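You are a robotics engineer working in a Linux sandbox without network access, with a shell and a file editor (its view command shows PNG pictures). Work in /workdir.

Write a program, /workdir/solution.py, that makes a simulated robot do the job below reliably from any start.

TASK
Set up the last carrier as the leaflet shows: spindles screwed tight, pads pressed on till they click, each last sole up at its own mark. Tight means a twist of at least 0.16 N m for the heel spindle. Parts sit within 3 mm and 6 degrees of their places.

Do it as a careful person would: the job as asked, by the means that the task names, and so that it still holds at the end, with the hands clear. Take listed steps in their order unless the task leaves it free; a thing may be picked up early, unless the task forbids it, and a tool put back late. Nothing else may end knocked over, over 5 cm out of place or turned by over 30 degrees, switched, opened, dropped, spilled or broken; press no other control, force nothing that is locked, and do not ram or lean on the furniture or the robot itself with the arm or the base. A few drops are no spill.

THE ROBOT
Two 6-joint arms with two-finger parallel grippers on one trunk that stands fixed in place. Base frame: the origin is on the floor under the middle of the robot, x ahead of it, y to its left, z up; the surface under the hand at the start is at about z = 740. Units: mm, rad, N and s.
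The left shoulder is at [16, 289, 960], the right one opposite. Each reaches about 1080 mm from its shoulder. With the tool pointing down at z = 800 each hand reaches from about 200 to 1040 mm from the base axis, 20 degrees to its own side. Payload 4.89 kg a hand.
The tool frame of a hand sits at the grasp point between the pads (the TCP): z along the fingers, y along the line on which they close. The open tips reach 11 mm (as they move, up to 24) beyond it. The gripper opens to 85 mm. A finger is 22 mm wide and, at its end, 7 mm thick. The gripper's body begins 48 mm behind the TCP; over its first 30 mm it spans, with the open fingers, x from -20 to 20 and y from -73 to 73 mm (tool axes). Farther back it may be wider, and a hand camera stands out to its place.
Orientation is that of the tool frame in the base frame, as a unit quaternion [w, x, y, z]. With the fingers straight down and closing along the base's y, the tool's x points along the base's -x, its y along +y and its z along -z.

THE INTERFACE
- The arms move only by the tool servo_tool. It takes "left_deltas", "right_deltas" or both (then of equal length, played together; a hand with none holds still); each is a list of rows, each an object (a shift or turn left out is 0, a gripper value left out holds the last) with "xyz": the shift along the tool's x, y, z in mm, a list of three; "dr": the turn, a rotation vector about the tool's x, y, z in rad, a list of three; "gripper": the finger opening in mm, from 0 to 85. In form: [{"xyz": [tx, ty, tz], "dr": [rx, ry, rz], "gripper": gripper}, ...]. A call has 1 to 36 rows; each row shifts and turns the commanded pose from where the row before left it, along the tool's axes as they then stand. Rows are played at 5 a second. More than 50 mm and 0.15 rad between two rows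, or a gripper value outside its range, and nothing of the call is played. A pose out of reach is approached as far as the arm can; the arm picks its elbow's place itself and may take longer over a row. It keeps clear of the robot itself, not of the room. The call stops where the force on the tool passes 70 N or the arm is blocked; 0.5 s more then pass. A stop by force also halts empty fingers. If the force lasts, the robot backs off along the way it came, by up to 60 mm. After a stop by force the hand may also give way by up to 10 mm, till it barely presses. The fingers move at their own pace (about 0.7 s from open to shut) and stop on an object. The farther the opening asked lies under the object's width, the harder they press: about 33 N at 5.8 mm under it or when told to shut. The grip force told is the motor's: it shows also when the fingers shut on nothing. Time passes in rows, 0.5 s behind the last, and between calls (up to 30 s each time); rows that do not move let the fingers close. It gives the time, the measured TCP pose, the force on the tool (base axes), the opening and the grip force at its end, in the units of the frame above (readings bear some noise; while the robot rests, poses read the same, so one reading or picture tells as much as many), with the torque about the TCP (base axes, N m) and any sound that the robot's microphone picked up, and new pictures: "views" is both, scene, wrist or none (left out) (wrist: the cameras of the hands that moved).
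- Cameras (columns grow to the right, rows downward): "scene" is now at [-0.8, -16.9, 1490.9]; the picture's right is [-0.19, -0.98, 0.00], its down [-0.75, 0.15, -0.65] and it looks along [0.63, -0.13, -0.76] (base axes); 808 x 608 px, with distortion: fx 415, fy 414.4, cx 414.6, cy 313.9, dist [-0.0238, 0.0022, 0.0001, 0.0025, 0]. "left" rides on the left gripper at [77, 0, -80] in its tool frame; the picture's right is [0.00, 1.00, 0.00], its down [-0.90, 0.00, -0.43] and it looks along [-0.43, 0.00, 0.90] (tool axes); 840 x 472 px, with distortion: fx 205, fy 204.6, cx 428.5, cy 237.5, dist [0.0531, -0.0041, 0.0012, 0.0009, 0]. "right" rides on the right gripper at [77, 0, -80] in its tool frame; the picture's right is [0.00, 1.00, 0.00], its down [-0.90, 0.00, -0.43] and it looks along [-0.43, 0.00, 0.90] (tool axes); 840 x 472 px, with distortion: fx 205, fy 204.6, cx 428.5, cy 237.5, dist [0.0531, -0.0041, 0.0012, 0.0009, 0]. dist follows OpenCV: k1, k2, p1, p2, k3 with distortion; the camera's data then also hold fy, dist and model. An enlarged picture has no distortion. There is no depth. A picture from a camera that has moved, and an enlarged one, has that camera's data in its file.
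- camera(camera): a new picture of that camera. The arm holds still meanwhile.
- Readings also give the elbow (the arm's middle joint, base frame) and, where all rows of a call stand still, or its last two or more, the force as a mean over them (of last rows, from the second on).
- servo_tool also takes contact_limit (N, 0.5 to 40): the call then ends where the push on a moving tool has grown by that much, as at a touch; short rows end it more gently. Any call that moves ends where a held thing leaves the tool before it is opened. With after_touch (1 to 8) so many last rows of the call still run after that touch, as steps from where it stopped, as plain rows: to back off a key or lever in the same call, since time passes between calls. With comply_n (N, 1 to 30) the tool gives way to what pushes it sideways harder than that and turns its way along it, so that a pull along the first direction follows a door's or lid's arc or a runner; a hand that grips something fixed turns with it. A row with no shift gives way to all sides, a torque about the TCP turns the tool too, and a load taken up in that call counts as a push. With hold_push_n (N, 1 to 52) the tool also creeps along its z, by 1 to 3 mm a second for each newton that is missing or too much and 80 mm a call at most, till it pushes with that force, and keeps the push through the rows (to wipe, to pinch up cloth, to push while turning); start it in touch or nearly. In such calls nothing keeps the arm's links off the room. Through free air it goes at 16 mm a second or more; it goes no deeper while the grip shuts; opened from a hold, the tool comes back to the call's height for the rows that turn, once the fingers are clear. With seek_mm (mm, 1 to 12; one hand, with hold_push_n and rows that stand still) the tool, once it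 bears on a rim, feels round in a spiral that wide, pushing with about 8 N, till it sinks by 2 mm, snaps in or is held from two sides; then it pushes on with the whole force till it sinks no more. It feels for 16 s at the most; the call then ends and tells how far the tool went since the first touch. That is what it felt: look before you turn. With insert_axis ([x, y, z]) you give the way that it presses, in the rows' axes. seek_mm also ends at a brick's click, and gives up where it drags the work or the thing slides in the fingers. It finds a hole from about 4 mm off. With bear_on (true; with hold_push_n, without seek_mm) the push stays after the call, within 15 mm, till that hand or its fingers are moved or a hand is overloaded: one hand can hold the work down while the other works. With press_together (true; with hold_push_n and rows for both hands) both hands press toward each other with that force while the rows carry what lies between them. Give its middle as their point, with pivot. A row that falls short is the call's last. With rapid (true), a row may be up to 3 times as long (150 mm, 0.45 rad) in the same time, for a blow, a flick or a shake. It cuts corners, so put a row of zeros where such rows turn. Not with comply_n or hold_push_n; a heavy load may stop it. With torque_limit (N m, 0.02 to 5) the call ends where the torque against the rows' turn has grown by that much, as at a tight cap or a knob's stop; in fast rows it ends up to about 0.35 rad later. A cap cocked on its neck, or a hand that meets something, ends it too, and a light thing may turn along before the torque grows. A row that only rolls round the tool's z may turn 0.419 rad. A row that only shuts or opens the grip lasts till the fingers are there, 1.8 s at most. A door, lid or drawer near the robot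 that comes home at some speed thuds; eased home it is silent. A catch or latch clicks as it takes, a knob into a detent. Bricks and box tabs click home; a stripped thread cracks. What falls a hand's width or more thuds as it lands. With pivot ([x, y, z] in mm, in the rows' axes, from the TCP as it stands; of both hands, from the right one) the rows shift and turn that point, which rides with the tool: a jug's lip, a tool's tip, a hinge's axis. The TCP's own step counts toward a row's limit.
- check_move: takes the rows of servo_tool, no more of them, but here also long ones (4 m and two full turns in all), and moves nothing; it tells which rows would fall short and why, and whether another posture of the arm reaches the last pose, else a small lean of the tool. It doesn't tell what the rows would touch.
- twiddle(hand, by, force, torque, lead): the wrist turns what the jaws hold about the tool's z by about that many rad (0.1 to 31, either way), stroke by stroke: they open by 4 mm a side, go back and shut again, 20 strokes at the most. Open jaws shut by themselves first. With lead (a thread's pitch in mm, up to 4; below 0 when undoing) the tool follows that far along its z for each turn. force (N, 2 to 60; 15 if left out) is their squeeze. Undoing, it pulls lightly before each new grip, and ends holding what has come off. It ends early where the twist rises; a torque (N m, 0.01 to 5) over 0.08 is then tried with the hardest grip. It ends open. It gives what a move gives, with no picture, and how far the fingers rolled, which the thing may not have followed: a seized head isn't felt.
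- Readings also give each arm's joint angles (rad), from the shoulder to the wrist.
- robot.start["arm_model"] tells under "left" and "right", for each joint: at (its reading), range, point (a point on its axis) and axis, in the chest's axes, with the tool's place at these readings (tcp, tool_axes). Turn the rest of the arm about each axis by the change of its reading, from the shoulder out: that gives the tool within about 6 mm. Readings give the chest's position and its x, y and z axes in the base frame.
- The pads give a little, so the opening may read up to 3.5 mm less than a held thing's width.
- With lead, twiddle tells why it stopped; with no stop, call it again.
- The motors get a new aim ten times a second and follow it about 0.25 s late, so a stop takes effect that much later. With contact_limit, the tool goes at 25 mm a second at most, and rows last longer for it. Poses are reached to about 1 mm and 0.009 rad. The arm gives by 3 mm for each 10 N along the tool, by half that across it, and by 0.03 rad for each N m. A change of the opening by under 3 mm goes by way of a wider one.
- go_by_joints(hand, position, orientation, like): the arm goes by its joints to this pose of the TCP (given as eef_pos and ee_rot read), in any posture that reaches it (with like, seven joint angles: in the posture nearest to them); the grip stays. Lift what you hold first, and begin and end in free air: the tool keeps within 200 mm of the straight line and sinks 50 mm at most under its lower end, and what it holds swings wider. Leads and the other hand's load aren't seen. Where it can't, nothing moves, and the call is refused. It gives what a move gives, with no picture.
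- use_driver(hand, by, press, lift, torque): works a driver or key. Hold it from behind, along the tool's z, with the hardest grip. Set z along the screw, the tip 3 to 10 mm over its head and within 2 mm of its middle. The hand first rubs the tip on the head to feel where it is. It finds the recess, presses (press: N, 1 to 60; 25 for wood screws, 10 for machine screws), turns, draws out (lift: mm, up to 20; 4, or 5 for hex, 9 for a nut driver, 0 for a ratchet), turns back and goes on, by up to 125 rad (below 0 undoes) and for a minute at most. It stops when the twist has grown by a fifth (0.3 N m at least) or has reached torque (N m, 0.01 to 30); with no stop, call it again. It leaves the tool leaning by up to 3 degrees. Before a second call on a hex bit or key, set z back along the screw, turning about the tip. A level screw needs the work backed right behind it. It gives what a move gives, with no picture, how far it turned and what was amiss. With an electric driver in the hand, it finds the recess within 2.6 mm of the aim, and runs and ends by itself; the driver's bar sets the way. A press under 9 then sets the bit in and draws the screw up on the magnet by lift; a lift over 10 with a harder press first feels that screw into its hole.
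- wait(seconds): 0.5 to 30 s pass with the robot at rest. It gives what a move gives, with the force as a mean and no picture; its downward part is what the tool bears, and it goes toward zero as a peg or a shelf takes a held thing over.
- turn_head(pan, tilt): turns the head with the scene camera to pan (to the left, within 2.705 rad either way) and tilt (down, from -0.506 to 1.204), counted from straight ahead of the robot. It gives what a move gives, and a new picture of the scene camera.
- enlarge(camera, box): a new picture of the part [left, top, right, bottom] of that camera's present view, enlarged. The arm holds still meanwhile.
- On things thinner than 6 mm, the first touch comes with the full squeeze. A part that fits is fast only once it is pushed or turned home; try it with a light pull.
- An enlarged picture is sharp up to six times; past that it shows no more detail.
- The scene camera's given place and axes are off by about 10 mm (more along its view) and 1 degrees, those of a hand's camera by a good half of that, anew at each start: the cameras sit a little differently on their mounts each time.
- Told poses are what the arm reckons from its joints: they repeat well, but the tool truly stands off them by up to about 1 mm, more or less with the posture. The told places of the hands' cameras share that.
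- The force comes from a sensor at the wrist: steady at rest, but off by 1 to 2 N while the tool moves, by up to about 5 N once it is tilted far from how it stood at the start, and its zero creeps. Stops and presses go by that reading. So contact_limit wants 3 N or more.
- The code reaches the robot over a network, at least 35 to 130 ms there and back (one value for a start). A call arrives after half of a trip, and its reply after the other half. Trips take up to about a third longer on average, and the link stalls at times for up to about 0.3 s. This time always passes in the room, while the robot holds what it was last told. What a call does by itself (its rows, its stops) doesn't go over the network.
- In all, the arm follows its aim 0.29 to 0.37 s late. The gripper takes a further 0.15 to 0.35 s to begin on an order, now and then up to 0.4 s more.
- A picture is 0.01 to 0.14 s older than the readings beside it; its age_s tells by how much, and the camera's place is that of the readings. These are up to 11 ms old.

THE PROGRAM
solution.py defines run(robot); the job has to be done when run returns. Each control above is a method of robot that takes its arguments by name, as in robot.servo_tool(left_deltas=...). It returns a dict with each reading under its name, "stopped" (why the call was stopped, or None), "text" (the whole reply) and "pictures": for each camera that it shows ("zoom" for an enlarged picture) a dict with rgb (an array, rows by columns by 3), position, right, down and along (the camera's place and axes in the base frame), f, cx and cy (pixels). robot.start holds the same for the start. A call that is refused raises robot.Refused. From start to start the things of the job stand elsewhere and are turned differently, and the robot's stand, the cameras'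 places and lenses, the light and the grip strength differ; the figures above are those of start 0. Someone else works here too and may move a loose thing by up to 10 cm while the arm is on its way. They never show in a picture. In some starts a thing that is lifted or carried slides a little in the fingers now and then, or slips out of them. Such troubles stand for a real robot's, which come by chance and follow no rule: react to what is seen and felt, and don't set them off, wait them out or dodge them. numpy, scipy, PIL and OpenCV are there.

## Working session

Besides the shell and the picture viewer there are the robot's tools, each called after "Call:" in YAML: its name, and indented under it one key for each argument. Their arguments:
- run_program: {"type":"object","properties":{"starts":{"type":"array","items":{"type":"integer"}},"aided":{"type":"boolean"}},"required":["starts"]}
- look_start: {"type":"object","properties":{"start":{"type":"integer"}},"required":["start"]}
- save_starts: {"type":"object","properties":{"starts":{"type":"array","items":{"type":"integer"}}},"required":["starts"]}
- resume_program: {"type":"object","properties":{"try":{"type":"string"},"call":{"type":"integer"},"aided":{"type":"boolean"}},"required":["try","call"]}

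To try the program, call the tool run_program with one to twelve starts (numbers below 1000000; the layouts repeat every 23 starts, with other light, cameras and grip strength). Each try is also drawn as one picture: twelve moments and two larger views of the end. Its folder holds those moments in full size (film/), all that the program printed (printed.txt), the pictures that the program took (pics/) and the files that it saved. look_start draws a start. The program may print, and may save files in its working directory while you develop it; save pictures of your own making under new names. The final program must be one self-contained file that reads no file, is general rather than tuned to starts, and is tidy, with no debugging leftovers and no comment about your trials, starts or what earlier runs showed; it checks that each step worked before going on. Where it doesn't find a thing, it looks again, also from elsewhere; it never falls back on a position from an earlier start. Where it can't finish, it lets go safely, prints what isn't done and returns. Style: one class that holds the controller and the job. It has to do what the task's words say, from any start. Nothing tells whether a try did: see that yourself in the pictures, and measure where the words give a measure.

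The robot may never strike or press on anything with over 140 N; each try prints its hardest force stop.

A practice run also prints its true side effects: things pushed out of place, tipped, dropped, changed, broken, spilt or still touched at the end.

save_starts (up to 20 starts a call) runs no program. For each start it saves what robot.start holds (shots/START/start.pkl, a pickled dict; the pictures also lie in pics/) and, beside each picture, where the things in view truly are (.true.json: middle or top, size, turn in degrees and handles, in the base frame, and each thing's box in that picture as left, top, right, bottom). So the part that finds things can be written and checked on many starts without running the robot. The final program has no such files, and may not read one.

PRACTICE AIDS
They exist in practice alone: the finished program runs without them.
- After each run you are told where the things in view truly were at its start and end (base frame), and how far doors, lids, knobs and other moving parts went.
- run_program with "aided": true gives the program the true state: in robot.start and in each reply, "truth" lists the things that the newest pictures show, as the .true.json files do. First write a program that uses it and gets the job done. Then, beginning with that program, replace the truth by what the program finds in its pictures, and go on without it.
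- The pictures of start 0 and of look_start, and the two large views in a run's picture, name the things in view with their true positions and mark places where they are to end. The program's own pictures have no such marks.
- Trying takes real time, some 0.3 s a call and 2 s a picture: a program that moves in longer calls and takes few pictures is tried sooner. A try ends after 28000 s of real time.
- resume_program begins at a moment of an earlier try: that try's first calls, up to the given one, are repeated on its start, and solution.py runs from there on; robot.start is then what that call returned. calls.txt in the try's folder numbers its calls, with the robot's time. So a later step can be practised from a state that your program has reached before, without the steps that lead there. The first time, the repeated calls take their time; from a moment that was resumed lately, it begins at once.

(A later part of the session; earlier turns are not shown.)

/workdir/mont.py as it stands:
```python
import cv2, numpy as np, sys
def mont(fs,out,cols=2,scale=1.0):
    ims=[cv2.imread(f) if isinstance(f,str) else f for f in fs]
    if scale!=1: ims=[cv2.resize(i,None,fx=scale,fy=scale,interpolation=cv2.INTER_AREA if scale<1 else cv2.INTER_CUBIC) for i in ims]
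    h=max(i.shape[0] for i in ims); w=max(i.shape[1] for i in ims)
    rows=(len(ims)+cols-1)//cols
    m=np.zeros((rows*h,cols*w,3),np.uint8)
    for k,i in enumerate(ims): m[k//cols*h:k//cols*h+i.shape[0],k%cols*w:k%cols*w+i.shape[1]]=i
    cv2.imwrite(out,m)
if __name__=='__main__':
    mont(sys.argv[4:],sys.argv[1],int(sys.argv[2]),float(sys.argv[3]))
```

```bash
cd /workdir; cat src/p4_survey.py
```

```text
    # ---------------------------------------------------------------- finding the parts

    def view_from_above(self, point, distance, span, turn=0.):
        """Takes a free hand's camera over the point, the picture's long side at that turn."""
        options = []
        for hand, lean, yaw in itertools.product(HANDS, LEANS[::2] + LEANS[3::4], AROUND[::2]):
            T = downward([0, 0, 0], yaw, lean)
            T = shifted(T, point - apply(T @ self.mount[hand], np.array([0, -0.33, 0.94]) * distance))
            if self.load[hand] is None and self.headroom(T, hand_boxes(85)) > 120:
                cost = abs(lean) + 0.4 * abs(np.cos(yaw - turn)) + 0.15 * self.parked(hand) + self.strain(hand, T)
                options.append((cost, hand, T))
        cost, hand, T = cheapest(options)
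        if cost == np.inf:
            raise RuntimeError('no camera gets over that place')
        self.park(OTHER[hand])
        self.travel(hand, T, grip=85)
        return self.look(hand, point, span)

    def bench_views(self):
        """Views that cover the bench, then further ones from other places."""
        for spots, turn in ((((-345, -50), (-120, -140), (120, -140), (345, -50)), 0),
                            (((-380, 20), (-300, -150), (0, -60), (300, -150), (380, 20)), 0.8),
                            (((-420, -80), (-170, 40), (0, -180), (170, 40), (420, -80)), -0.8)):
            yield [self.view_from_above(np.array([x, y, 0.]), 390, 660, turn) for x, y in spots]

    def settle(self, part, views, reach=4.):
        """Fits a part that rests on the bench, starting from its present pose."""
        if part.kind == 'last':
            return self.fit(part, views, [15, 15, 0.3, 0.01, 0.01, 0.2], 4 * reach)
        if part.kind != 'pad':
            upright = part.pose[2, 2] > 0.9
            slack = [5, 5, 0.05, 0.001, 0.001, 0.1 if part.kind == 'tag' or not upright else 0.001]
            return self.fit(part, views, slack, reach)
        spot = apply(part.pose, part.middle) * [1, 1, 0]
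        spot[2] = max(self.floor(spot), MAT) + part.middle[2]
        best = None
        for tilt in [np.zeros(3)] + [0.5 * level(angle) for angle in AROUND[::4]]:
            leaning = tilt.any()
            part.pose = pose(rot(tilt), spot - 3 * leaning * UP) @ pose(p=-part.middle)
            slack = [5, 5, 0.3, 0.15, 0.15, 0.001] if leaning else [5, 5, 0.05, 0.001, 0.001, 0.001]
            quality = self.fit(part, views, slack, reach) - 0.06 * leaning
            if best is None or quality > best[0]:
                best = quality, part.pose
            if best[0] > 0.9:
                break
        part.pose = best[1]
        return best[0]

    def explained(self, part, view):
        """Whether a known part covers the middle of this one in the view."""
        middle = apply(part.pose, part.middle)
        near = 7 * view.f / np.linalg.norm(middle - view.pose[:3, 3])
        return any(np.linalg.norm(project(view, apply(other.pose, other.edges.at)) - project(view, middle),
                                  axis=1).min() < near for other in self.resting())

    def rests(self, part, fallen):
        """The ways in which a part may stand or lie."""
        if part.kind == 'last':
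            return [lying((0, 0), yaw, side) for yaw in AROUND for side in (1, -1)]
        if fallen and part.kind != 'pad':
            height = MAT + part.width / 2
            return [pose(rot(yaw * UP) @ rot(np.pi / 2 * EX), height * UP) for yaw in AROUND]
        turns = AROUND[:12] - np.pi / 2 if part.kind == 'tag' else [0.]
        return [pose(rot(yaw * UP), part.stored * UP) for yaw in turns]

    def sightings(self, model, view, fallen):
        """Likely (quality, part, view) of parts like the model that the view shows and that are not yet known."""
        tried = []
        for T in self.scan(model, view, self.rests(model, fallen), 8. if model.kind == 'last' else 2.):
            part = Record(**{**vars(model), 'pose': T})
            middle = apply(T, part.middle)
            if len(tried) < 12 and all(np.linalg.norm(middle - other) > part.middle[2] + 8 for other in tried):
                tried.append(middle)
                if not self.explained(part, view):
                    yield self.settle(part, [view]), part, view

    def discover(self, views, fallen=False):
        """Finds lost parts in the views, the clearest first; tells whether none is left."""
        for kind, colour in (('last', 'yellow'), ('last', 'blue'), ('pad', 'red'), ('tag', 'orange'),
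                             ('spindle', 'yellow'), ('post', None)):
            lost = [part for part in self.parts if part.lost and (part.kind, part.colour) == (kind, colour)]
            seen = [sighting for view in views if lost for sighting in self.sightings(lost[0], view, fallen)]
            for quality, part, view in sorted(seen, key=lambda sighting: -sighting[0]):
                if (lost and quality > (0.6 if colour else 0.72)
                        and self.has_colour(part, view) and not self.explained(part, view)):
                    vars(lost.pop(0)).update(pose=part.pose, lost=False)
        return not any(part.lost for part in self.parts)

    def read_feet(self, views):
        """Reads which last is for which foot and which mark names which; tells whether all was legible."""
        lasts = [part for part in self.parts if part.kind == 'last']
        flank = grid((-60, 0), (-15, 48), 0.5)[..., [0, 2, 1]]
        letters = [self.ink(views, apply(last.pose, flank + 18 * np.sign(last.pose[2, 1]) * EY)) for last in lasts]
        marks = []
        for x in COLUMNS:
            label = grid((x - 22, MARK_ROW - 11), (x + 22, MARK_ROW + 11), 2)
            colours = np.concatenate([sample(view.rgb, project(view, label)) for view in views])
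            marks.append(Record(colour=max(LAST_SCALE, key=lambda colour: tint(colours, colour).sum()), column=x,
                                ink=self.ink(views, grid((x + 1, MARK_ROW - 12), (x + 23, MARK_ROW + 12), 0.5))))
        if None in letters + [mark.ink for mark in marks]:
            return False
        for last, letter in zip(lasts, letters):
            last.ink = letter
        for colour, things in itertools.product(LAST_SCALE, (lasts, marks)):
            pair = sorted((thing for thing in things if thing.colour == colour), key=lambda thing: thing.ink)
            if len(pair) != 2:
                return False
            pair[0].foot, pair[1].foot = 'LR'
        for last in lasts:
            vars(last).update(vars(new_part('last', last.pose, last.colour, last.foot)))
            self.settle(last, views, 1.5)
            last.column = next(mark.column for mark in marks if (mark.colour, mark.foot) == (last.colour, last.foot))
        return True

    def survey(self, views):
        """Finds all parts, and notes the racks that they stand in."""
        for fresh in self.bench_views():
            views = views + fresh
            if self.discover(fresh) and self.read_feet(views):
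                break
        else:
            raise RuntimeError('not all parts and marks were made out')
        for kind in ('spindle', 'post'):
            feet = [part.pose[:3, 3] * [1, 1, 0] for part in self.parts if part.kind == kind]
            a, b = max(itertools.combinations(feet, 2), key=lambda ends: np.linalg.norm(ends[1] - ends[0]))
            rack = block(np.linalg.norm(b - a) / 2 + 20, 18, MAT, RACK_TOP)
            self.fixtures.append(apply(pose(rot(heading(b - a) * UP), (a + b) / 2), rack))
        self.fixtures += [apply(part.pose, block(28, 12, MAT - HOLDER_TOP, 0))
                          for part in self.parts if part.kind == 'tag']

    def search(self, part):
        """Looks for a part that is no longer where it was, near that place first."""
        part.lost, part.placed = True, False
        spot = np.r_[np.clip(part.pose[:2, 3], BENCH[0] + 100, BENCH[1] - 100), 0]
        near = ([self.view_from_above(spot, 330, 560, turn)] for turn in (0, 1.2))
        for views in itertools.chain(near, self.bench_views()):
            if self.discover(views) or self.discover(views, fallen=True):
                return
        raise RuntimeError(f'a {part.kind} was not found again')
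```

```bash
cd /workdir; cat src/p5_parts.py
```

```text
    # ---------------------------------------------------------------- picking and setting small parts

    def crowding(self, poses, opening, points):
        """A cost for little room around the hand at these poses; infinite where it would touch."""
        room = self.clearance(poses, hand_boxes(opening), points)
        return np.inf if room < 1.5 else 0.04 * max(0, 9 - room)

    def holds(self, hand, part):
        """The ways to grip a small part where it is, as (cost, lean, tool pose), the best first."""
        height, ahead = part.pinch
        points, options = self.obstacles(part), []
        for lean, yaw in itertools.product(LEANS, AROUND[::12] if part.kind == 'tag' else AROUND):
            T = part.pose @ downward(height * UP, yaw, lean) @ pose(p=-ahead * UP)
            floor = min(self.headroom(T, hand_boxes(width)) for width in (part.width, part.opening))
            T = shifted(T, max(0, 2.5 - floor) * UP)
            x, _, z = apply(inv(T) @ part.pose, height * UP)
            tilt, askew = np.arccos(np.clip(-T[2, 2], -1, 1)), abs(T[2, 1])
            if tilt < 1.05 and askew < 0.14 and abs(x) < 8 and z < 22:
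                cost = tilt + 2 * askew + self.strain(hand, T, shifted(T, (part.stub + 25) * UP))
                if cost < np.inf:
                    cost += self.crowding([shifted(T, rise * UP) for rise in (0, 20, 40, 60)], part.opening, points)
                if cost < np.inf:
                    options.append((cost, lean, T))
        return sorted(options, key=lambda option: option[0])

    def setting(self, hand, part, in_hand, seat):
        """The best (cost, pose of the part) for setting a part that is held like this on its seat."""
        points, best = self.obstacles(part), (np.inf, None)
        for spin in [0.] if part.kind in ('tag', 'last') else AROUND:
            goal = seat @ pose(rot(spin * UP))
            T = goal @ inv(in_hand)
            cost = np.arccos(np.clip(-T[2, 2], -1, 1)) + self.strain(hand, T, shifted(T, (part.depth + 20) * UP))
            if cost < best[0]:
                cost += self.crowding([shifted(T, rise * UP) for rise in (0, 20, 40)], part.opening, points)
            if cost < best[0] and part.kind == 'spindle':
                cost += 0.3 * max(0, 5.4 - self.stroke(hand, shifted(T, part.depth * UP), seat, 1, points))
            if cost < best[0]:
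                best = cost, goal
        return best

    def plan(self, part, seat, hands=HANDS):
        """The (cost, hand, tool pose) of the best grip with which the part gets to its seat."""
        best = (np.inf, None, None)
        for hand in hands:
            leans = set()
            for cost, lean, T in self.holds(hand, part):
                cost += 0.2 * self.parked(hand)
                if lean not in leans and cost < best[0]:
                    leans.add(lean)
                    cost += self.setting(hand, part, inv(T) @ part.pose, seat)[0]
                    best = min(best, (cost, hand, T), key=lambda option: option[0])
        return best

    def pick(self, part, choose):
        """Looks at a part from over its grip, grips it and lifts it; choose(hands) plans the grip."""
        hands = HANDS
        for _ in range(5):
            cost, hand, T = choose(hands)
            if cost == np.inf:
                raise RuntimeError(f'no way to grip the {part.kind}')
            self.park(OTHER[hand])
            hover = self.raised(hand, T, max(T[2, 3] + 60, 120))
            self.travel(hand, T if hover is None else hover, grip=part.opening)
            before, middle = part.pose, apply(part.pose, part.middle)
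            view = self.look(hand, middle, 3.2 * np.ptp(part.rings, axis=(0, 1)).max() + 50)
            if self.settle(part, [view]) < 0.55 or not self.has_colour(part, view):
                part.pose, hands = before, HANDS
                self.search(part)
                continue
            shift = apply(part.pose, part.middle) - middle
            if part.kind == 'pad' and part.pose[:3, 2] @ before[:3, 2] < 0.98:
                continue
            T = shifted(T, shift) if part.kind == 'pad' else part.pose @ inv(before) @ T
            self.move(hand, shifted(T, min(self.tcp(hand)[2, 3] - T[2, 3], 60) * UP), shifted(T, 30 * UP), step=25)
            if self.feel(hand, T, 7, step=4):
                self.rise(hand, 60)
                self.search(part)
                continue
            self.move(hand, T)
            part.in_hand = inv(self.tcp(hand)) @ part.pose
            if self.take(hand, part):
                return hand
            self.fingers(hand, part.opening)
            self.rise(hand, 60)
        raise RuntimeError(f'the {part.kind} could not be picked up')

    def take(self, hand, part):
        """Shuts the fingers on the part and lifts it out; tells whether it came along."""
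        if not self.gripping(part, self.fingers(hand, max(0, part.width - 12))):
            return False
        part.source = part.pose
        self.load[hand] = part
        if part.kind != 'last':
            middle = apply(part.in_hand, part.pinch[0] * UP)
            axis = part.in_hand[:3, 1 if part.kind == 'tag' else 2]
            square = np.cross(axis, EY) * np.sign(axis[1]) if part.kind == 'tag' else axis[1] * np.cross(EY, axis)
            part.in_hand = pose(rot(square), middle * [1, 0, 1]) @ pose(p=-middle) @ part.in_hand
            self.note_hold(hand, self.look(hand, apply(self.tcp(hand), 15 * UP), 200))
        self.rise(hand, part.stub + 25, step=8)
        return True

    @staticmethod
    def gripping(part, opening):
        low, high = (44, 74) if part.kind == 'last' else (max(part.width - 4, 2), part.width + 3)
        return low < opening < high

    def sight_load(self, hand, views, start, slack, slides=((0, 0, 0),), reach=4.):
        """The best (quality, pose in the tool) of the held part, fitted from slides (x, z, turn) off the start."""
        part, tool = self.load[hand], self.tcp(hand)
        axes, fits = tool @ pose(p=12 * UP), []
        for x, z, turn in slides:
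            part.pose = axes @ twist([x, 0, z, 0, turn, 0]) @ inv(axes) @ tool @ start
            fits.append((self.fit(part, views, slack, reach, axes), inv(tool) @ part.pose))
        return max(fits, key=lambda fit: fit[0])

    def note_hold(self, hand, view):
        """Notes where the hand's own camera sees the part that it has just gripped."""
        part = self.load[hand]
        part.sighted = self.sight_load(hand, [view], part.in_hand, [1.5, 1, 2, 0.002, 0.002, 0.002],
                                       [(0, z, 0) for z in (0, -3, 3)])[1]

    def check_hold(self, hand, view):
        """Makes sure that the hand still holds its part, and allows for a slide; tells whether it slid."""
        part = self.load[hand]
        if not self.gripping(part, self.opening(hand)):
            raise RuntimeError(f'the {part.kind} slipped out of the fingers')
        quality, _ = self.sight_load(hand, [view], part.sighted, [0.1, 0.1, 0.1, 0.001, 0.001, 0.001], reach=2.)
        if quality > 0.85:
            return False
        better, sighted = self.sight_load(hand, [view], part.sighted, [3, 0.2, 3, 0.002, 0.1, 0.002],
                                          itertools.product((0, -5, 5), (0, 6, 12), (0, -0.25, 0.25)), 5.)
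        if better < max(quality + 0.12, 0.55):
            return False
        part.in_hand, part.sighted = sighted @ inv(part.sighted) @ part.in_hand, sighted
        return True

    def line_up(self, hand, target, seat):
        """Brings the held part just over its seat on the target; gives the tool's pose with the part seated."""
        part = self.load[hand]
        for _ in range(4):
            cost, goal = self.setting(hand, part, part.in_hand, target.pose @ seat)
            if cost == np.inf:
                raise RuntimeError(f'the {part.kind} cannot be set in as it is held')
            T = goal @ inv(part.in_hand)
            back = -50 * np.clip(0.4 + T[2, 0], 0, 1) * level(heading(T[:3, 0])) * (part.kind != 'last')
            hovers = [shifted(T, (part.depth + rise) * UP + share * back)
                      for rise in (35, 20) for share in (1, 0.5, 0)]
            self.travel(hand, next(hover for hover in hovers if self.reachable(hand, hover)))
            view = self.look(hand, (goal[:3, 3] + 2 * apply(self.tcp(hand), 10 * UP)) / 3,
                             500 if part.kind == 'last' else 220)
            if self.check_hold(hand, view):
                continue
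            expected = target.pose
            if part.kind in ('tag', 'last') or self.fit(target, [view], [3, 3, 0.01, 0.001, 0.001, 0.001], 4) < 0.5:
                target.pose = expected
            T = shifted(T, (target.pose - expected)[:3, 3])
            self.move(hand, shifted(T, (part.depth + 16) * UP), step=25)
            self.move(hand, shifted(T, (part.depth + 6) * UP), step=6)
            return T
        raise RuntimeError(f'the {part.kind} does not stay put in the fingers')

    def pecks(self, T):
        """Poses around T at which to try an opening, the likeliest first."""
        ahead = level(heading(T[:3, 0]))
        aside = np.cross(UP, ahead)
        for a, b in ((0, 0), (1, 0), (-1, 0), (0, 1), (0, -1), (2, 0), (-2, 0), (1.2, 1), (-1.2, -1), (1.2, -1),
                     (-1.2, 1), (3, 0), (-3, 0), (0, 2), (0, -2)):
            yield shifted(T, 1.3 * (a * ahead + b * aside))

    def seek(self, hand, force, width):
        down = (-UP @ self.tcp(hand)[:3, :3]).tolist()
        self.servo(hand, [STILL] * 3, hold_push_n=force, seek_mm=width, insert_axis=down)

    def insert(self, hand, T, force, enough):
        """Lowers the held part till it is in by enough mm, trying the places around where it stands on the rim."""
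        part = self.load[hand]
        for count, spot in enumerate(self.pecks(T)):
            self.move(hand, shifted(spot, (part.depth + 5) * UP), step=4)
            self.feel(hand, shifted(spot, -3 * UP), force, step=2)
            if count == 0 and self.tcp(hand)[2, 3] - T[2, 3] > part.depth - enough:
                self.seek(hand, 10, 4)
            if self.tcp(hand)[2, 3] - T[2, 3] < part.depth - enough:
                return
            self.move(hand, shifted(self.tcp(hand), 3 * UP))
        raise RuntimeError(f'the {part.kind} does not go in')

    def let_go(self, hand, opening=None):
        part = self.load[hand]
        part.pose, self.load[hand] = self.tcp(hand) @ part.in_hand, None
        self.fingers(hand, opening or part.opening)

    def confirm(self, hand, part, seat):
        """Backs away from a part that was set, and looks whether it sits on its seat."""
        self.rise(hand, 65)
        part.pose = seat
        view = self.look(hand, apply(seat, part.middle), 200)
        quality = self.fit(part, [view], [2, 2, 0.05, 0.001, 0.001, 0.01], 3)
        if quality < 0.55 or np.linalg.norm((part.pose - seat)[:3, 3]) > 3:
            part.pose = seat
            raise RuntimeError(f'the {part.kind} is not seen on its seat')
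        part.placed = True

    def fetch(self, kind, seat):
        """Picks up the free part of that kind that suits the seat; the hardest to reach goes first."""
        free = [part for part in self.resting() if part.kind == kind and not part.placed]
        costs = [self.plan(part, seat)[0] for part in free]
        if min(costs, default=np.inf) == np.inf:
            raise RuntimeError(f'no {kind} can be brought there')
        part = free[int(np.argmin(costs))]
        return self.pick(part, lambda hands: self.plan(part, seat, hands)), part

    # ---------------------------------------------------------------- spindles

    def stroke(self, hand, T, seat, sense, points):
        """How far the tool can go round the seat's axis from T, clockwise for sense 1."""
        boxes = hand_boxes(KINDS['spindle'].opening)
        for angle in np.arange(0, 6.2, 0.15):
            turned = seat @ pose(rot(-sense * (angle + 0.15) * UP)) @ inv(seat) @ T
            if not self.reachable(hand, turned, margin=0.04) or self.clearance([turned], boxes, points) < 3:
                return angle
        return angle

    def turning_rows(self, hand, seat, angle, feed):
        """Rows that take the tool clockwise round the seat's axis and down by feed mm a turn."""
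        T = self.tcp(hand)
        upright = T[2, 2] < -0.9995
        count = int(np.ceil(abs(angle) / (0.41 if upright else 0.14)))
        step = angle / count
        if upright:
            return [{'dr': [0, 0, step], 'xyz': [0, 0, feed * step / 2 / np.pi]}] * count
        screw = pose(rot(-step * UP), -feed * step / 2 / np.pi * UP)
        return self.rows((T, seat @ screw @ inv(seat) @ T), 50, 0.15) * count

    def lifting_force(self, hand):
        return self.call('servo_tool', **{hand + '_deltas': [STILL] * 3})[hand + '_contact_force'][2]

    def engage(self, hand, T):
        """Starts the held spindle's thread, which shows in that it then resists a light pull."""
        part = self.load[hand]
        points = self.obstacles()
        for spot in self.pecks(T):
            self.move(hand, shifted(spot, (part.depth + 4) * UP), step=4)
            free = self.lifting_force(hand)
            if not self.feel(hand, shifted(spot, 4 * UP), 4, step=1.5):
                raise RuntimeError('the spindle does not meet the plate')
            seat = pose(p=apply(self.tcp(hand) @ part.in_hand, [0, 0, 0]) * [1, 1, 0])
            angle = self.stroke(hand, self.tcp(hand), seat, 1, points)
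            press = {'xyz': (-1.2 * UP @ self.tcp(hand)[:3, :3]).tolist()}
            self.servo(hand, [press] + self.turning_rows(hand, seat, angle, 0.8 * PITCH))
            low = self.tcp(hand)
            self.servo(hand, [{'xyz': (1.2 * UP @ low[:3, :3]).tolist()}] * 3)
            if self.lifting_force(hand) < free - 3:
                self.servo(hand, [{'xyz': (-2.4 * UP @ low[:3, :3]).tolist()}, STILL])
                return
            self.move(hand, shifted(low, 6 * UP))
            self.servo(hand, self.turning_rows(hand, seat, -angle, 0) + [STILL])
        raise RuntimeError('the thread does not catch')

    def screw_home(self, hand, part, seat):
        """Runs a started spindle down, stroke by stroke, and tightens it."""
        points, (height, ahead) = self.obstacles(part), part.pinch
        options = []
        for lean, yaw in itertools.product(LEANS[:7], AROUND):
            T = downward(apply(part.pose, height * UP) * UP + seat[:3, 3], yaw, lean) @ pose(p=-ahead * UP)
            if self.reachable(hand, T, shifted(T, 10 * UP), margin=0.04) and not (options and options[-1][0] > 5.5):
                options.append((self.stroke(hand, T, seat, 1, points) - abs(lean), T))
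                options.sort(key=lambda option: option[0])
        if not options or options[-1][0] < 1:
            raise RuntimeError('no room to turn the spindle')
        start = options[-1][1]
        angle, top = self.stroke(hand, start, seat, 1, points), start[2, 3]
        if abs(start[2, 2] - self.tcp(hand)[2, 2]) > 0.002 or start[2, 2] > -0.9995:
            self.rise(hand, 25)
            self.travel(hand, shifted(start, 10 * UP))
        else:
            self.wind_back(hand, seat, start)
        self.move(hand, start, step=5)
        for _ in range(int(55 / angle) + 1):
            self.fingers(hand, part.width - 3.5)
            tight = self.servo(hand, self.turning_rows(hand, seat, angle, PITCH), torque_limit=0.1)['stopped']
            sunk = top - self.tcp(hand)[2, 3]
            self.fingers(hand, part.width + 9)
            start = shifted(start, (max(top - sunk, top - part.depth) - start[2, 3]) * UP)
            self.wind_back(hand, seat, start)
            self.move(hand, start, step=5)
            if (tight and sunk > 5 or sunk > part.depth - 1.5) and self.tighten(hand, part, seat):
                return
        raise RuntimeError('the spindle does not get tight')

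    def wind_back(self, hand, seat, start):
        angle = (heading(start[:3, 1]) - heading(self.tcp(hand)[:3, 1]) + 0.2) % (2 * np.pi) - 0.2
        if angle > 0.05:
            self.servo(hand, self.turning_rows(hand, seat, -angle, 0))

    def tighten(self, hand, part, seat):
        """Twists with the hardest grip, step by step; tells whether the twist came up."""
        zero = np.mean([self.servo(hand, [STILL])[hand + '_moment'][2] for _ in range(3)])
        start = self.tcp(hand)
        self.fingers(hand, part.width - 12)
        twists = [0.]
        while len(twists) < 22 and np.mean(twists[-2:]) < 0.27:
            rows = self.turning_rows(hand, seat, 0.02 if max(twists) > 0.1 else 0.04, PITCH)
            twists.append(self.servo(hand, rows + [STILL])[hand + '_moment'][2] - zero)
            if len(twists) > 8 and max(twists) < 0.1:
                break
        self.fingers(hand, part.width + 9)
        if np.mean(sorted(twists)[-3:]) > 0.21 or np.mean(twists[-2:]) >= 0.27:
            return True
        self.move(hand, start)
        return False

    def set_spindle(self, column):
        hole = new_part('hole', self.plate @ pose(p=[column, SPINDLE_ROW, 0]))
        hand, part = self.fetch('spindle', hole.pose)
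        self.engage(hand, self.line_up(hand, hole, np.eye(4)))
        self.let_go(hand)
        seat = pose(p=(hole.pose[:3, 3] + part.pose[:3, 3]) * [0.5, 0.5, 0])
        self.screw_home(hand, part, seat)
        self.confirm(hand, part, seat)

    # ---------------------------------------------------------------- posts, pads and the tag

    def set_post(self, column):
        hole = new_part('hole', self.plate @ pose(p=[column, POST_ROW, 0]))
        hand, part = self.fetch('post', hole.pose)
        self.insert(hand, self.line_up(hand, hole, np.eye(4)), 9, 6)
        self.let_go(hand)
        self.confirm(hand, part, hole.pose)

    def standing(self, kind, x, y):
        for part in self.parts:
            if part.kind == kind and part.placed and np.linalg.norm((inv(self.plate) @ part.pose)[:2, 3] - [x, y]) < 20:
                return part
        raise RuntimeError(f'its {kind} is missing')

    def set_pad(self, column):
        post = self.standing('post', column, POST_ROW)
        shoulder = post.profile[1][1]
        hand, part = self.fetch('pad', shifted(post.pose, shoulder * UP))
        T = self.line_up(hand, post, pose(p=shoulder * UP))
        self.sounds = ''
        self.insert(hand, T, 14, 2.5)
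        self.let_go(hand)
        part.pose = shifted(post.pose, shoulder * UP)
        self.press_pad(hand, part)
        self.confirm(hand, part, part.pose)

    def press_pad(self, hand, pad):
        """Presses a pad home with the finger tips, till it clicks."""
        tips = corners(hand_boxes(6)[[0, 4]])
        T = self.tcp(hand)
        lowest = apply(T, tips)
        lowest = lowest[lowest[:, 2] < lowest[:, 2].min() + 1.5].mean(0)
        T = shifted(T, apply(pad.pose, pad.profile[-1][1] * UP) - lowest)
        self.rise(hand, T[2, 3] + 16 - self.tcp(hand)[2, 3])
        self.move(hand, shifted(T, 16 * UP), grip=6)
        self.move(hand, shifted(T, 9 * UP))
        for _ in range(3):
            self.feel(hand, shifted(T, -18 * UP), 40, step=2)
            if 'click' in self.sounds:
                self.move(hand, shifted(T, 10 * UP))
                self.fingers(hand, 60)
                return
        raise RuntimeError('the pad did not click')

    def set_tag(self):
        slot = new_part('slot', self.plate @ pose(p=SLOT))
        hand, part = self.fetch('tag', shifted(slot.pose, SLOT_TOP * UP))
        self.insert(hand, self.line_up(hand, slot, pose(p=SLOT_TOP * UP)), 6, 7)
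        self.let_go(hand)
        self.confirm(hand, part, shifted(slot.pose, SLOT_TOP * UP))
```

```bash
cd /workdir; cat src/p6_lasts.py; cat src/p9_end.py; cat dev/wrap.py
```

```text
    # ---------------------------------------------------------------- lasts

    def backed_off(self, last, grip):
        """The grip, drawn back till the gripper's body is clear of the last."""
        body, skin = hand_boxes(85)[8:], last.rings.reshape(-1, 3)
        while self.clearance([grip], body, skin) < 3:
            grip = grip @ pose(p=-1.5 * UP)
        return grip

    def side_grips(self, last, leans):
        """Grips (lean, tool in the last's frame) across sole and instep of a lying last; lean is toward the heel."""
        up = np.sign(last.pose[2, 1])
        for lean, flip in itertools.product(leans, (0, np.pi)):
            R = (rot(up * lean * UP) @ np.array([EX, up * UP, -up * EY]).T
                 @ rot(0.2 * up * max(lean, 0) * EX) @ rot((flip - 0.3 * up) * UP))
            yield lean, self.backed_off(last, pose(R, [16, 0, -20]))

    def sole_grips(self, last):
        """Grips (cost, tool in the last's frame) across the waist, from the side of the sole."""
        for x, lean, flip in itertools.product((-28, -36, -44, -52), (0, 0.15, 0.3, 0.45), (0, np.pi)):
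            grip = self.backed_off(last, pose(rot(lean * EY) @ rot(flip * UP), [x, 0, -24]))
            yield (BALANCE - x) / 20, grip

    def lifting(self, hand, T, points):
        """The cost of taking or leaving a lying last with the tool at T."""
        cost = self.strain(hand, T, shifted(T, 55 * UP))
        if cost == np.inf or self.headroom(T, hand_boxes(60)) < 2:
            return np.inf
        return cost + self.crowding([shifted(T, rise * UP) for rise in (0, 20, 40, 60)], 85, points)

    def hands_apart(self, side, sole):
        """The room between the two grippers while one takes the last from the other."""
        boxes = np.concatenate([hand_boxes(52), hand_boxes(70)[:8]])
        points = np.concatenate([block(*(high - low)[:2] / 2, low[2], high[2], 7) + (low + high) * [0.5, 0.5, 0]
                                 for low, high in boxes])
        way = [inv(side) @ sole @ pose(p=-back * UP) for back in (0, 15, 30, 60)]
        return self.clearance(way, hand_boxes(SOLE_OPENING), points)

    def meeting(self, giver, side, sole):
        """The best (cost, pose of the last) at which it can pass from one grip to the other."""
        options = []
        for x, yaw, roll in itertools.product((-330, 0, 330), AROUND[::2], (0, -0.35, 0.35, -0.7, 0.7)):
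            last = pose(rot(yaw * UP) @ rot((np.pi + roll) * EX), [x, -40, 215])
            A, B = last @ side, last @ sole
            if A[2, 2] < 0.05 and self.reachable(giver, A):
                cost = (abs(roll) + 0.5 * (x == 0) + self.strain(giver, A, A @ pose(p=-90 * UP), other=B)
                        + self.strain(OTHER[giver], B, B @ pose(p=-80 * UP), other=A))
                options.append((cost, last))
        return cheapest(options)[:2]

    def plan_pass(self, last, seat):
        """The best way for one hand to lift the last and the other to set it on its seat, if there is one."""
        points, options = self.obstacles(last), []
        for giver in HANDS:
            sides = [(abs(lean) + self.lifting(giver, last.pose @ side, points), side)
                     for lean, side in self.side_grips(last, (0, -0.2, -0.4, 0.2))]
            sides = [option for option in sides if option[0] < np.inf]
            soles = [(cost + self.setting(OTHER[giver], last, inv(sole), seat)[0], sole)
                     for cost, sole in (self.sole_grips(last) if sides else ())]
            options += [(a + b, giver, side, sole) for a, side in sides for b, sole in soles if b < np.inf]
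        for _, giver, side, sole in sorted(options, key=lambda option: option[0]):
            if self.hands_apart(side, sole) > 5:
                cost, place = self.meeting(giver, side, sole)
                if cost < 1.5:
                    return Record(giver=giver, side=side, sole=sole, place=place)
        return None

    def room_on_mat(self, last, T, points):
        """How far a last that lies at T is from the mat's edges and all else."""
        skin = apply(T, last.rings[::2, ::2].reshape(-1, 3))
        plate = outside(apply(inv(self.plate), skin), -PLATE_HALF, PLATE_HALF).min()
        return min(plate, 25 - outside(skin, *MAT_EDGES).max(), points.query(skin, distance_upper_bound=30)[0].min())

    def plan_relay(self, last, seat):
        """A way to lay the last down where it can be passed on from, if there is one."""
        points, start = self.obstacles(last), last.pose
        grips = [(abs(lean) + self.lifting(hand, start @ side, points), hand, side)
                 for lean, side in self.side_grips(last, (0, 0.2, 0.35, 0.5, 0.6, 0.7, -0.3, -0.5)) for hand in HANDS]
        grips = sorted((grip for grip in grips if grip[0] < np.inf), key=lambda grip: grip[0])[:3]
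        tree, options = KDTree(points), []
        for x, y, yaw in itertools.product((-380, -330, -290, 290, 330, 380), (-40, 10), AROUND if grips else ()):
            T = lying((x, y), yaw, -np.sign(start[2, 1]))
            room = self.room_on_mat(last, T, tree)
            if room > 15:
                options += [(cost + self.lifting(hand, T @ side, points) - room / 50, hand, side, T)
                            for cost, hand, side in grips]
        for cost, hand, side, T in sorted(options, key=lambda option: option[0]):
            if cost < np.inf and self.plan_pass(Record(**{**vars(last), 'pose': T}), seat):
                return Record(giver=hand, side=side, place=T)
        return None

    def lift_last(self, last, plan):
        """Picks the last up as planned, unless it turns out to lie elsewhere; tells whether it did."""
        expected = last.pose
        return self.pick(last, lambda: (0 if last.pose is expected else np.inf, plan.giver, expected @ plan.side))

    def lay_down(self, hand, place):
        """Lays what the hand holds on the mat and lets go of it."""
        part = self.load[hand]
        T = place @ inv(part.in_hand)
        self.travel(hand, self.raised(hand, T, T[2, 3] + 50))
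        self.move(hand, shifted(T, 50 * UP), shifted(T, 22 * UP), step=15)
        self.feel(hand, shifted(T, -12 * UP), 5, step=3)
        self.let_go(hand)
        part.pose = place
        self.rise(hand, 60)

    def drag(self, last):
        """Draws a last that is out of reach toward the nearer arm, with the finger tips on its flank."""
        hand = min(HANDS, key=lambda hand: np.linalg.norm(self.root(hand) - last.pose[:3, 3]))
        toward = unit((self.root(hand) - last.pose[:3, 3]) * [1, 1, 0])
        tree = KDTree(self.obstacles(last))
        pulls = [length * level(angle) for angle in AROUND for length in (30, 60, 90, 120)]
        pulls = [pull for pull in pulls if self.room_on_mat(last, shifted(last.pose, pull), tree) > 10]
        pull = max(pulls, key=lambda pull: pull @ toward, default=-toward)
        skin, tips = last.rings.reshape(-1, 3), corners(hand_boxes(0)[[0, 4]])
        for x, lean in itertools.product((-25, -40, -55, -70, -85), (0.5, 0.7, 0.85, 1.)):
            patch = apply(last.pose, skin[np.abs(skin[:, [0, 2]] - [x, -22]).max(1) < 7])
            T = downward([0, 0, 0], heading(-toward), lean)
            T = shifted(T, patch[patch[:, 2].argmax()] - apply(T, tips[tips[:, 0] < 0].max(0) * [1, 0, 1]))
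            if self.strain(hand, T, shifted(T, 25 * UP), shifted(T, pull)) < np.inf and pull @ toward > 10:
                break
        else:
            raise RuntimeError('the last is out of reach')
        self.park(OTHER[hand])
        self.travel(hand, shifted(T, 25 * UP), grip=4)
        self.move(hand, shifted(T, 12 * UP), step=6)
        free = self.lifting_force(hand)
        if self.feel(hand, shifted(T, -15 * UP), 5, step=2):
            rows = [STILL] * 4 + self.rows((T, shifted(T, pull)), 5, 1)
            self.servo(hand, rows, hold_push_n=max(free + 12, 5), insert_axis=(-UP @ T[:3, :3]).tolist())
        self.rise(hand, 40)
        last.pose = shifted(last.pose, pull / 2)
        self.search(last)

    def measure_last(self, hand):
        """Measures with both hands' cameras how this hand holds the last; gives its own view."""
        last = self.load[hand]
        views = [self.look(camera, apply(self.tcp(hand) @ last.in_hand, last.middle), 560)
                 for camera in (hand, OTHER[hand])]
        quality, last.in_hand = self.sight_load(hand, views, last.in_hand, [8, 3, 8, 0.05, 0.2, 0.05],
                                                [(0, 0, turn) for turn in (0, -0.2, 0.2)], 14.)
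        if quality < 0.5:
            raise RuntimeError('the last is not seen in the hand')
        return views[0]

    def pass_last(self, plan):
        """Passes the last from the hand that lifted it to the other, which takes it from the sole."""
        giver, taker, last = plan.giver, OTHER[plan.giver], self.load[plan.giver]
        self.travel(giver, plan.place @ inv(last.in_hand))
        self.travel(taker, plan.place @ plan.sole @ pose(p=-80 * UP), grip=SOLE_OPENING)
        self.measure_last(giver)
        grip = self.tcp(giver) @ last.in_hand @ plan.sole
        self.move(taker, grip @ pose(p=-70 * UP), grip @ pose(p=-40 * UP), step=15)
        if self.feel(taker, grip, 6) or not self.gripping(last, self.fingers(taker, last.width - 12)):
            raise RuntimeError('the other hand did not get hold of the last')
        last.in_hand = inv(self.tcp(taker)) @ self.tcp(giver) @ last.in_hand
        self.load = {giver: None, taker: last}
        self.fingers(giver, 70)
        self.move(giver, self.tcp(giver) @ pose(p=-90 * UP), step=15)
        self.fingers(giver, 85)
        self.note_hold(taker, self.measure_last(taker))
        self.park(giver)

    def set_last(self, last):
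        spindle = self.standing('spindle', last.column, SPINDLE_ROW)
        R = self.plate[:3, :3] @ np.array([EY, EX, -UP]).T
        seat = inv(pose(spindle.pose[:3, :3])) @ pose(R, LAST_SEAT * UP - R @ last.thimble)
        for _ in range(6):
            plan = self.plan_pass(last, spindle.pose @ seat)
            if plan:
                break
            plan = self.plan_relay(last, spindle.pose @ seat)
            if plan is None:
                self.drag(last)
            elif self.lift_last(last, plan):
                self.lay_down(plan.giver, plan.place)
        else:
            raise RuntimeError('the last cannot be brought within reach')
        hand = OTHER[plan.giver]
        self.inspect(hand, spindle, spindle.pose @ seat @ plan.sole)
        if not self.lift_last(last, plan):
            raise RuntimeError('the last was not where it had been')
        self.pass_last(plan)
        T = self.line_up(hand, spindle, seat)
        self.insert(hand, T, 4, 9)
        self.feel(hand, shifted(self.tcp(hand), (T[2, 3] - 4 - self.tcp(hand)[2, 3]) * UP), 15, step=3)
        self.let_go(hand, SOLE_OPENING)
        self.confirm(hand, last, spindle.pose @ seat)

    def inspect(self, hand, part, T):
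        """Fits a part on the plate in a view from over the tool pose T."""
        self.park(OTHER[hand])
        self.travel(hand, self.raised(hand, T, T[2, 3] + 50), grip=85)
        before = part.pose
        if self.fit(part, [self.look(hand, apply(before, part.middle), 200)], [3, 3, 0.01, 1e-3, 1e-3, 1e-3]) < 0.5:
            part.pose = before
            raise RuntimeError(f'the {part.kind} is not seen in its place')

def run(robot):
    LastCarrierJob(robot).work()


import pickle, time, traceback
np.set_printoptions(precision=2, suppress=True, linewidth=170)
class Dev(LastCarrierJob):
    count = 0
    def log(self, *a):
        with open('log.txt', 'a') as f: print(f"{self.state['clock']:7.1f}", *a, file=f)
    def call(self, control, **kw):
        r = super().call(control, **kw); Dev.count += 1
        if r.get('truth'): self.truth = r['truth']
        if control == 'servo_tool':
            h = 'left' if 'left_deltas' in kw else 'right'; T = self.tcp(h)
            extra = [l[:90] for l in r['text'].split('\n') if not l.startswith(('left_', 'right_', 'chest', 'head', 'clock', 'truth'))]
            import sys; who = [f.name for f in traceback.extract_stack()[:-1] if f.name not in ('servo', 'call')][-3:]
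            self.log(Dev.count, '/'.join(who), h[0], len(kw[h + '_deltas']), {k: v for k, v in kw.items() if 'deltas' not in k} or '', T[:3, 3], 'F', (np.array(r.get(h + '_mean force', r[h + '_contact_force'])) @ self.frame[h][:3, :3]).round(1), 'Mz', r[h + '_moment'][2], 'w', r[h + '_opening'], r[h + '_gripper_force'], *extra)
        return r
    def look(self, camera, point=None, span=None):
        v = super().look(camera, point, span); who = '/'.join([f.name for f in traceback.extract_stack()[:-1]][-2:])
        d = {k: x for k, x in vars(v).items() if k != 'rgb'}; d['raw'] = cv2.imencode('.jpg', v.raw, [1, 97])[1]; d.update(who=who, point=point, gains=self.gains[camera], truth=getattr(self, 'truth', None), frame=self.frame[camera])
        pickle.dump(d, open(f'view_{Dev.count:04d}.pkl', 'wb')); self.log(Dev.count, 'look', camera, who); v.n = Dev.count
        return v
    def fit(self, part, views, slack, reach=6., axes=None):
        T0 = part.pose; q = super().fit(part, views, slack, reach, axes); who = [f.name for f in traceback.extract_stack()[:-1]]
        if 'discover' not in who:
            self.log('  fit', who[-1], part.kind, f'{q:.2f}', part.pose[:3, 3], 'moved', apply(part.pose, part.middle) - apply(T0, part.middle), rotvec(part.pose @ inv(T0)))
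            self.fits.append((getattr(views[0], 'n', 0), who[-1], part.kind, part.colour, getattr(part, 'foot', None), part.pose, q)); pickle.dump(self.fits, open('fits.pkl', 'wb'))
        return q
    fits = []
    def save(self, name):
        d = {k: v for k, v in vars(self).items() if k not in ('robot', 'state')}
        pickle.dump((Dev.count, d), open(f'state_{name}.pkl', 'wb')); self.log('SAVED', name, 'at call', Dev.count); print('saved', name, Dev.count, 't', self.state['clock'])
    def restore(self, path):
        Dev.count, d = pickle.load(open(path, 'rb')); vars(self).update(d)
```

```bash
cd /workdir; cat dev/u.py; cat dev/t3.py; cat dev/d2.py; ls runs; ls runs/* | head -60
```

```text
import sys, glob, pickle; sys.path[:0]=['/workdir']
from job import *
from mont import mont
np.set_printoptions(precision=2, suppress=True, linewidth=170)
def bgr(a): return np.ascontiguousarray(np.clip(a,0,255).astype(np.uint8)[...,::-1])
def fake(n=2):
    class R: start=pickle.load(open(f'/workdir/shots/{n}/start.pkl','rb'))
    return LastCarrierJob(R)
def views(run,who=''):
    out=[]
    for f in sorted(glob.glob(f'/workdir/runs/{run}/view_*.pkl')):
        v=Record(**pickle.load(open(f,'rb')))
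        if who not in v.who: continue
        v.raw=cv2.imdecode(v.raw,1); v.rgb=cv2.GaussianBlur(v.raw.astype(np.float32),(0,0),0.7)*v.gains; v.n=int(f[-8:-4]); v.run=run; out.append(screens(v))
    return out
def state(run,name):
    j=fake(int(run.split('start')[1])%23 if int(run.split('start')[1])%23<12 else 2); vars(j).update(pickle.load(open(f'/workdir/runs/{run}/state_{name}.pkl','rb'))[1])
    return j
def dots(im,uv,c=(0,0,255),r=1):
    for u in np.reshape(uv,(-1,2)):
        if np.abs(u).max()<5000: cv2.circle(im,(int(round(u[0]*8)),int(round(u[1]*8))),r*8,c,1,cv2.LINE_AA,3)
    return im
def truthT(v,name):
    return [(t,apply(inv(v.frame),t['centre'])) for t in v.truth if name in t['name']]
def screens(v):
    v.screens=[(inv(v.pose)@inv(v.frame)@T,hand_boxes(o)) for T,o in v.hands.values()]; return v
def draw(im,j,part,v,c=(0,255,0),s=1):
    e=j.contour(part,part.pose,v); ok=j.in_sight(v,e.at)
    for p in project(v,e.at[ok])*s+(s-1)/2: cv2.circle(im,(int(round(p[0])),int(round(p[1]))),0,c,-1)
    return im
def crop(j,part,v,size=240,half=None):
    uv=project(v,apply(part.pose,part.rings.reshape(-1,3))); c=(uv.min(0)+uv.max(0))/2; h=half or np.ptp(uv,axis=0).max()*0.65+5; s=size/2/h
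    M=np.array([[s,0,size/2-s*c[0]],[0,s,size/2-s*c[1]]]); im=cv2.warpAffine(bgr(v.rgb*(150/max(np.percentile(v.rgb,80),40))),M,(size,size),flags=cv2.INTER_CUBIC)
    e=j.contour(part,part.pose,v); ok=j.in_sight(v,e.at)
    for p in project(v,e.at[ok])@M[:,:2].T+M[:,2]: cv2.circle(im,(int(round(p[0])),int(round(p[1]))),0,(0,255,0),-1)
    return im
def label(im,t): cv2.putText(im,t,(3,12),0,0.42,(255,255,255),1); return im
STANDS={0:(760,-146,-134),1:(797,-33,-135),2:(690,-68,-135),3:(832,-68,-135),5:(797,-104,-135),7:(486,490,-90),9:(726,-104,-135)}
def put(j,h,T):
    B=j.frame[h]@T; x,y,z,w=Rotation.from_matrix(B[:3,:3]).as_quat(); j.state[h+'_eef_pos']=B[:3,3]; j.state[h+'_ee_rot']=[w,x,y,z]
def bench(n,pads=((-206,-204),(-121,-204),(199,-157),(130,-177))):
    j=fake(); x,y,a=STANDS[n] if n in STANDS else n; j.frame={k:pose(rot(np.radians(a)*UP),[x,y,761]) for k in j.frame}; j.plate=np.eye(4)
    for h in HANDS: put(j,h,j.parking_pose(h))
    for x in (260,320,380,440): j.parts+=[new_part('spindle',pose(p=[-x,-182,8])),new_part('post',pose(p=[x,-182,8]))]
    j.parts+=[new_part('pad',pose(p=[*p,-12])) for p in pads]+[new_part('tag',pose(p=[0,-182.5,2]))]
    for c,f,x in (('blue','L',-410),('yellow','L',-280),('blue','R',280),('yellow','R',410)): j.parts.append(new_part('last',lying((x,4.5),np.radians(98 if f=='R' else 82),1 if f=='R' else -1),c,f))
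    j.fixtures=[block(110,18,-12,8)+[s*350,-182,0] for s in (1,-1)]+[block(28,12,-12,2)+[0,-182,0]]
    return j
def desc(T): return f'tilt {np.arccos(-T[2,2].clip(-1,1)):.2f} yaw {np.degrees(heading(-T[:3,0])):.0f}'
from u import *
import time
for n in (3,0,7):
    j=bench(n); t=time.time()
    for kind,row,z in (('spindle',SPINDLE_ROW,0),('post',POST_ROW,0),('pad',POST_ROW,63),('tag',-100,16)):
        for x in (COLUMNS if kind!='tag' else (0,)):
            seat=pose(p=[x,row,z]); free=[p for p in j.parts if p.kind==kind and not p.placed]
            pl=[j.plan(p,seat) for p in free]; k=int(np.argmin([p[0] for p in pl])); c,h,T=pl[k]; p=free[k]
            if h is None: print(n,kind,x,'NONE'); continue
            c2,g=j.setting(h,p,inv(T)@p.pose,seat); S=g@inv(p.pose)@T
            print(n,kind,x,np.array([p[0] for p in pl]),h,p.pose[:2,3],desc(T),'->',desc(S),j.stroke(h,shifted(S,10*UP),seat,1,j.obstacles(p)) if kind=='spindle' else '',f'{time.time()-t:.0f}s'); p.pose=seat; p.placed=True
def run(robot):
    j = Dev(robot); t = time.time()
    j.find_plate(); views = j.calibrate('left') + j.calibrate('right')
    print([j.frame[h][:3, 3] for h in HANDS]); j.survey(views)
    for p in j.parts: j.log(p.kind, p.colour, getattr(p, 'foot', ''), p.pose[:3, 3], p.pose[:3, 2])
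    print(len(j.parts), [(m.colour, m.foot, round(m.ink, 2)) for m in j.marks]); j.save('survey')
    for name, step, args in [('s', j.set_spindle, (x,)) for x in (-156, 52)] + [('p', j.set_post, (x,)) for x in (-156, 52)] + [('d', j.set_pad, (x,)) for x in (-156, 52)] + [('t', j.set_tag, ())]:
        try: step(*args); j.save(name + str(args))
        except RuntimeError as e:
            print(name, args, 'FAILED', e); j.log('FAILED', e)
            for h in HANDS:
                if j.load[h]: j.let_go(h)
                j.rise(h, 40)
    print('wall', time.time() - t)
002_start1
003_start1
004_start2
005_start2
006_start2
007_start2
008_start2
009_start2
009_start3
009_start6
009_start8
010_start2
010_start3
010_start6
010_start8
011_start0
011_start3
011_start7
011_start9
012_start0
012_start33
012_start7
012_start9
013_start0
013_start3
013_start7
runs/002_start1:
pics

runs/003_start1:
calls.txt
film
film.png
pics
printed.txt
solution.py

runs/004_start2:
calls.txt
film
film.png
pics
printed.txt
shot_001.pkl
shot_002.pkl
shot_003.pkl
shot_004.pkl
shot_005.pkl
shot_006.pkl
shot_007.pkl
shot_008.pkl
shot_009.pkl
shot_010.pkl
shot_011.pkl
shot_012.pkl
shot_013.pkl
shot_014.pkl
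shot_015.pkl
shot_016.pkl
shot_017.pkl
shot_018.pkl
shot_019.pkl
shot_020.pkl
shot_021.pkl
shot_022.pkl
solution.py

runs/005_start2:
calls.txt
film
film.png
pics
printed.txt
shot_001.pkl
shot_002.pkl
shot_003.pkl
shot_004.pkl
shot_005.pkl
shot_006.pkl
shot_007.pkl
shot_008.pkl
shot_009.pkl
shot_010.pkl
shot_011.pkl
shot_012.pkl
shot_013.pkl
```

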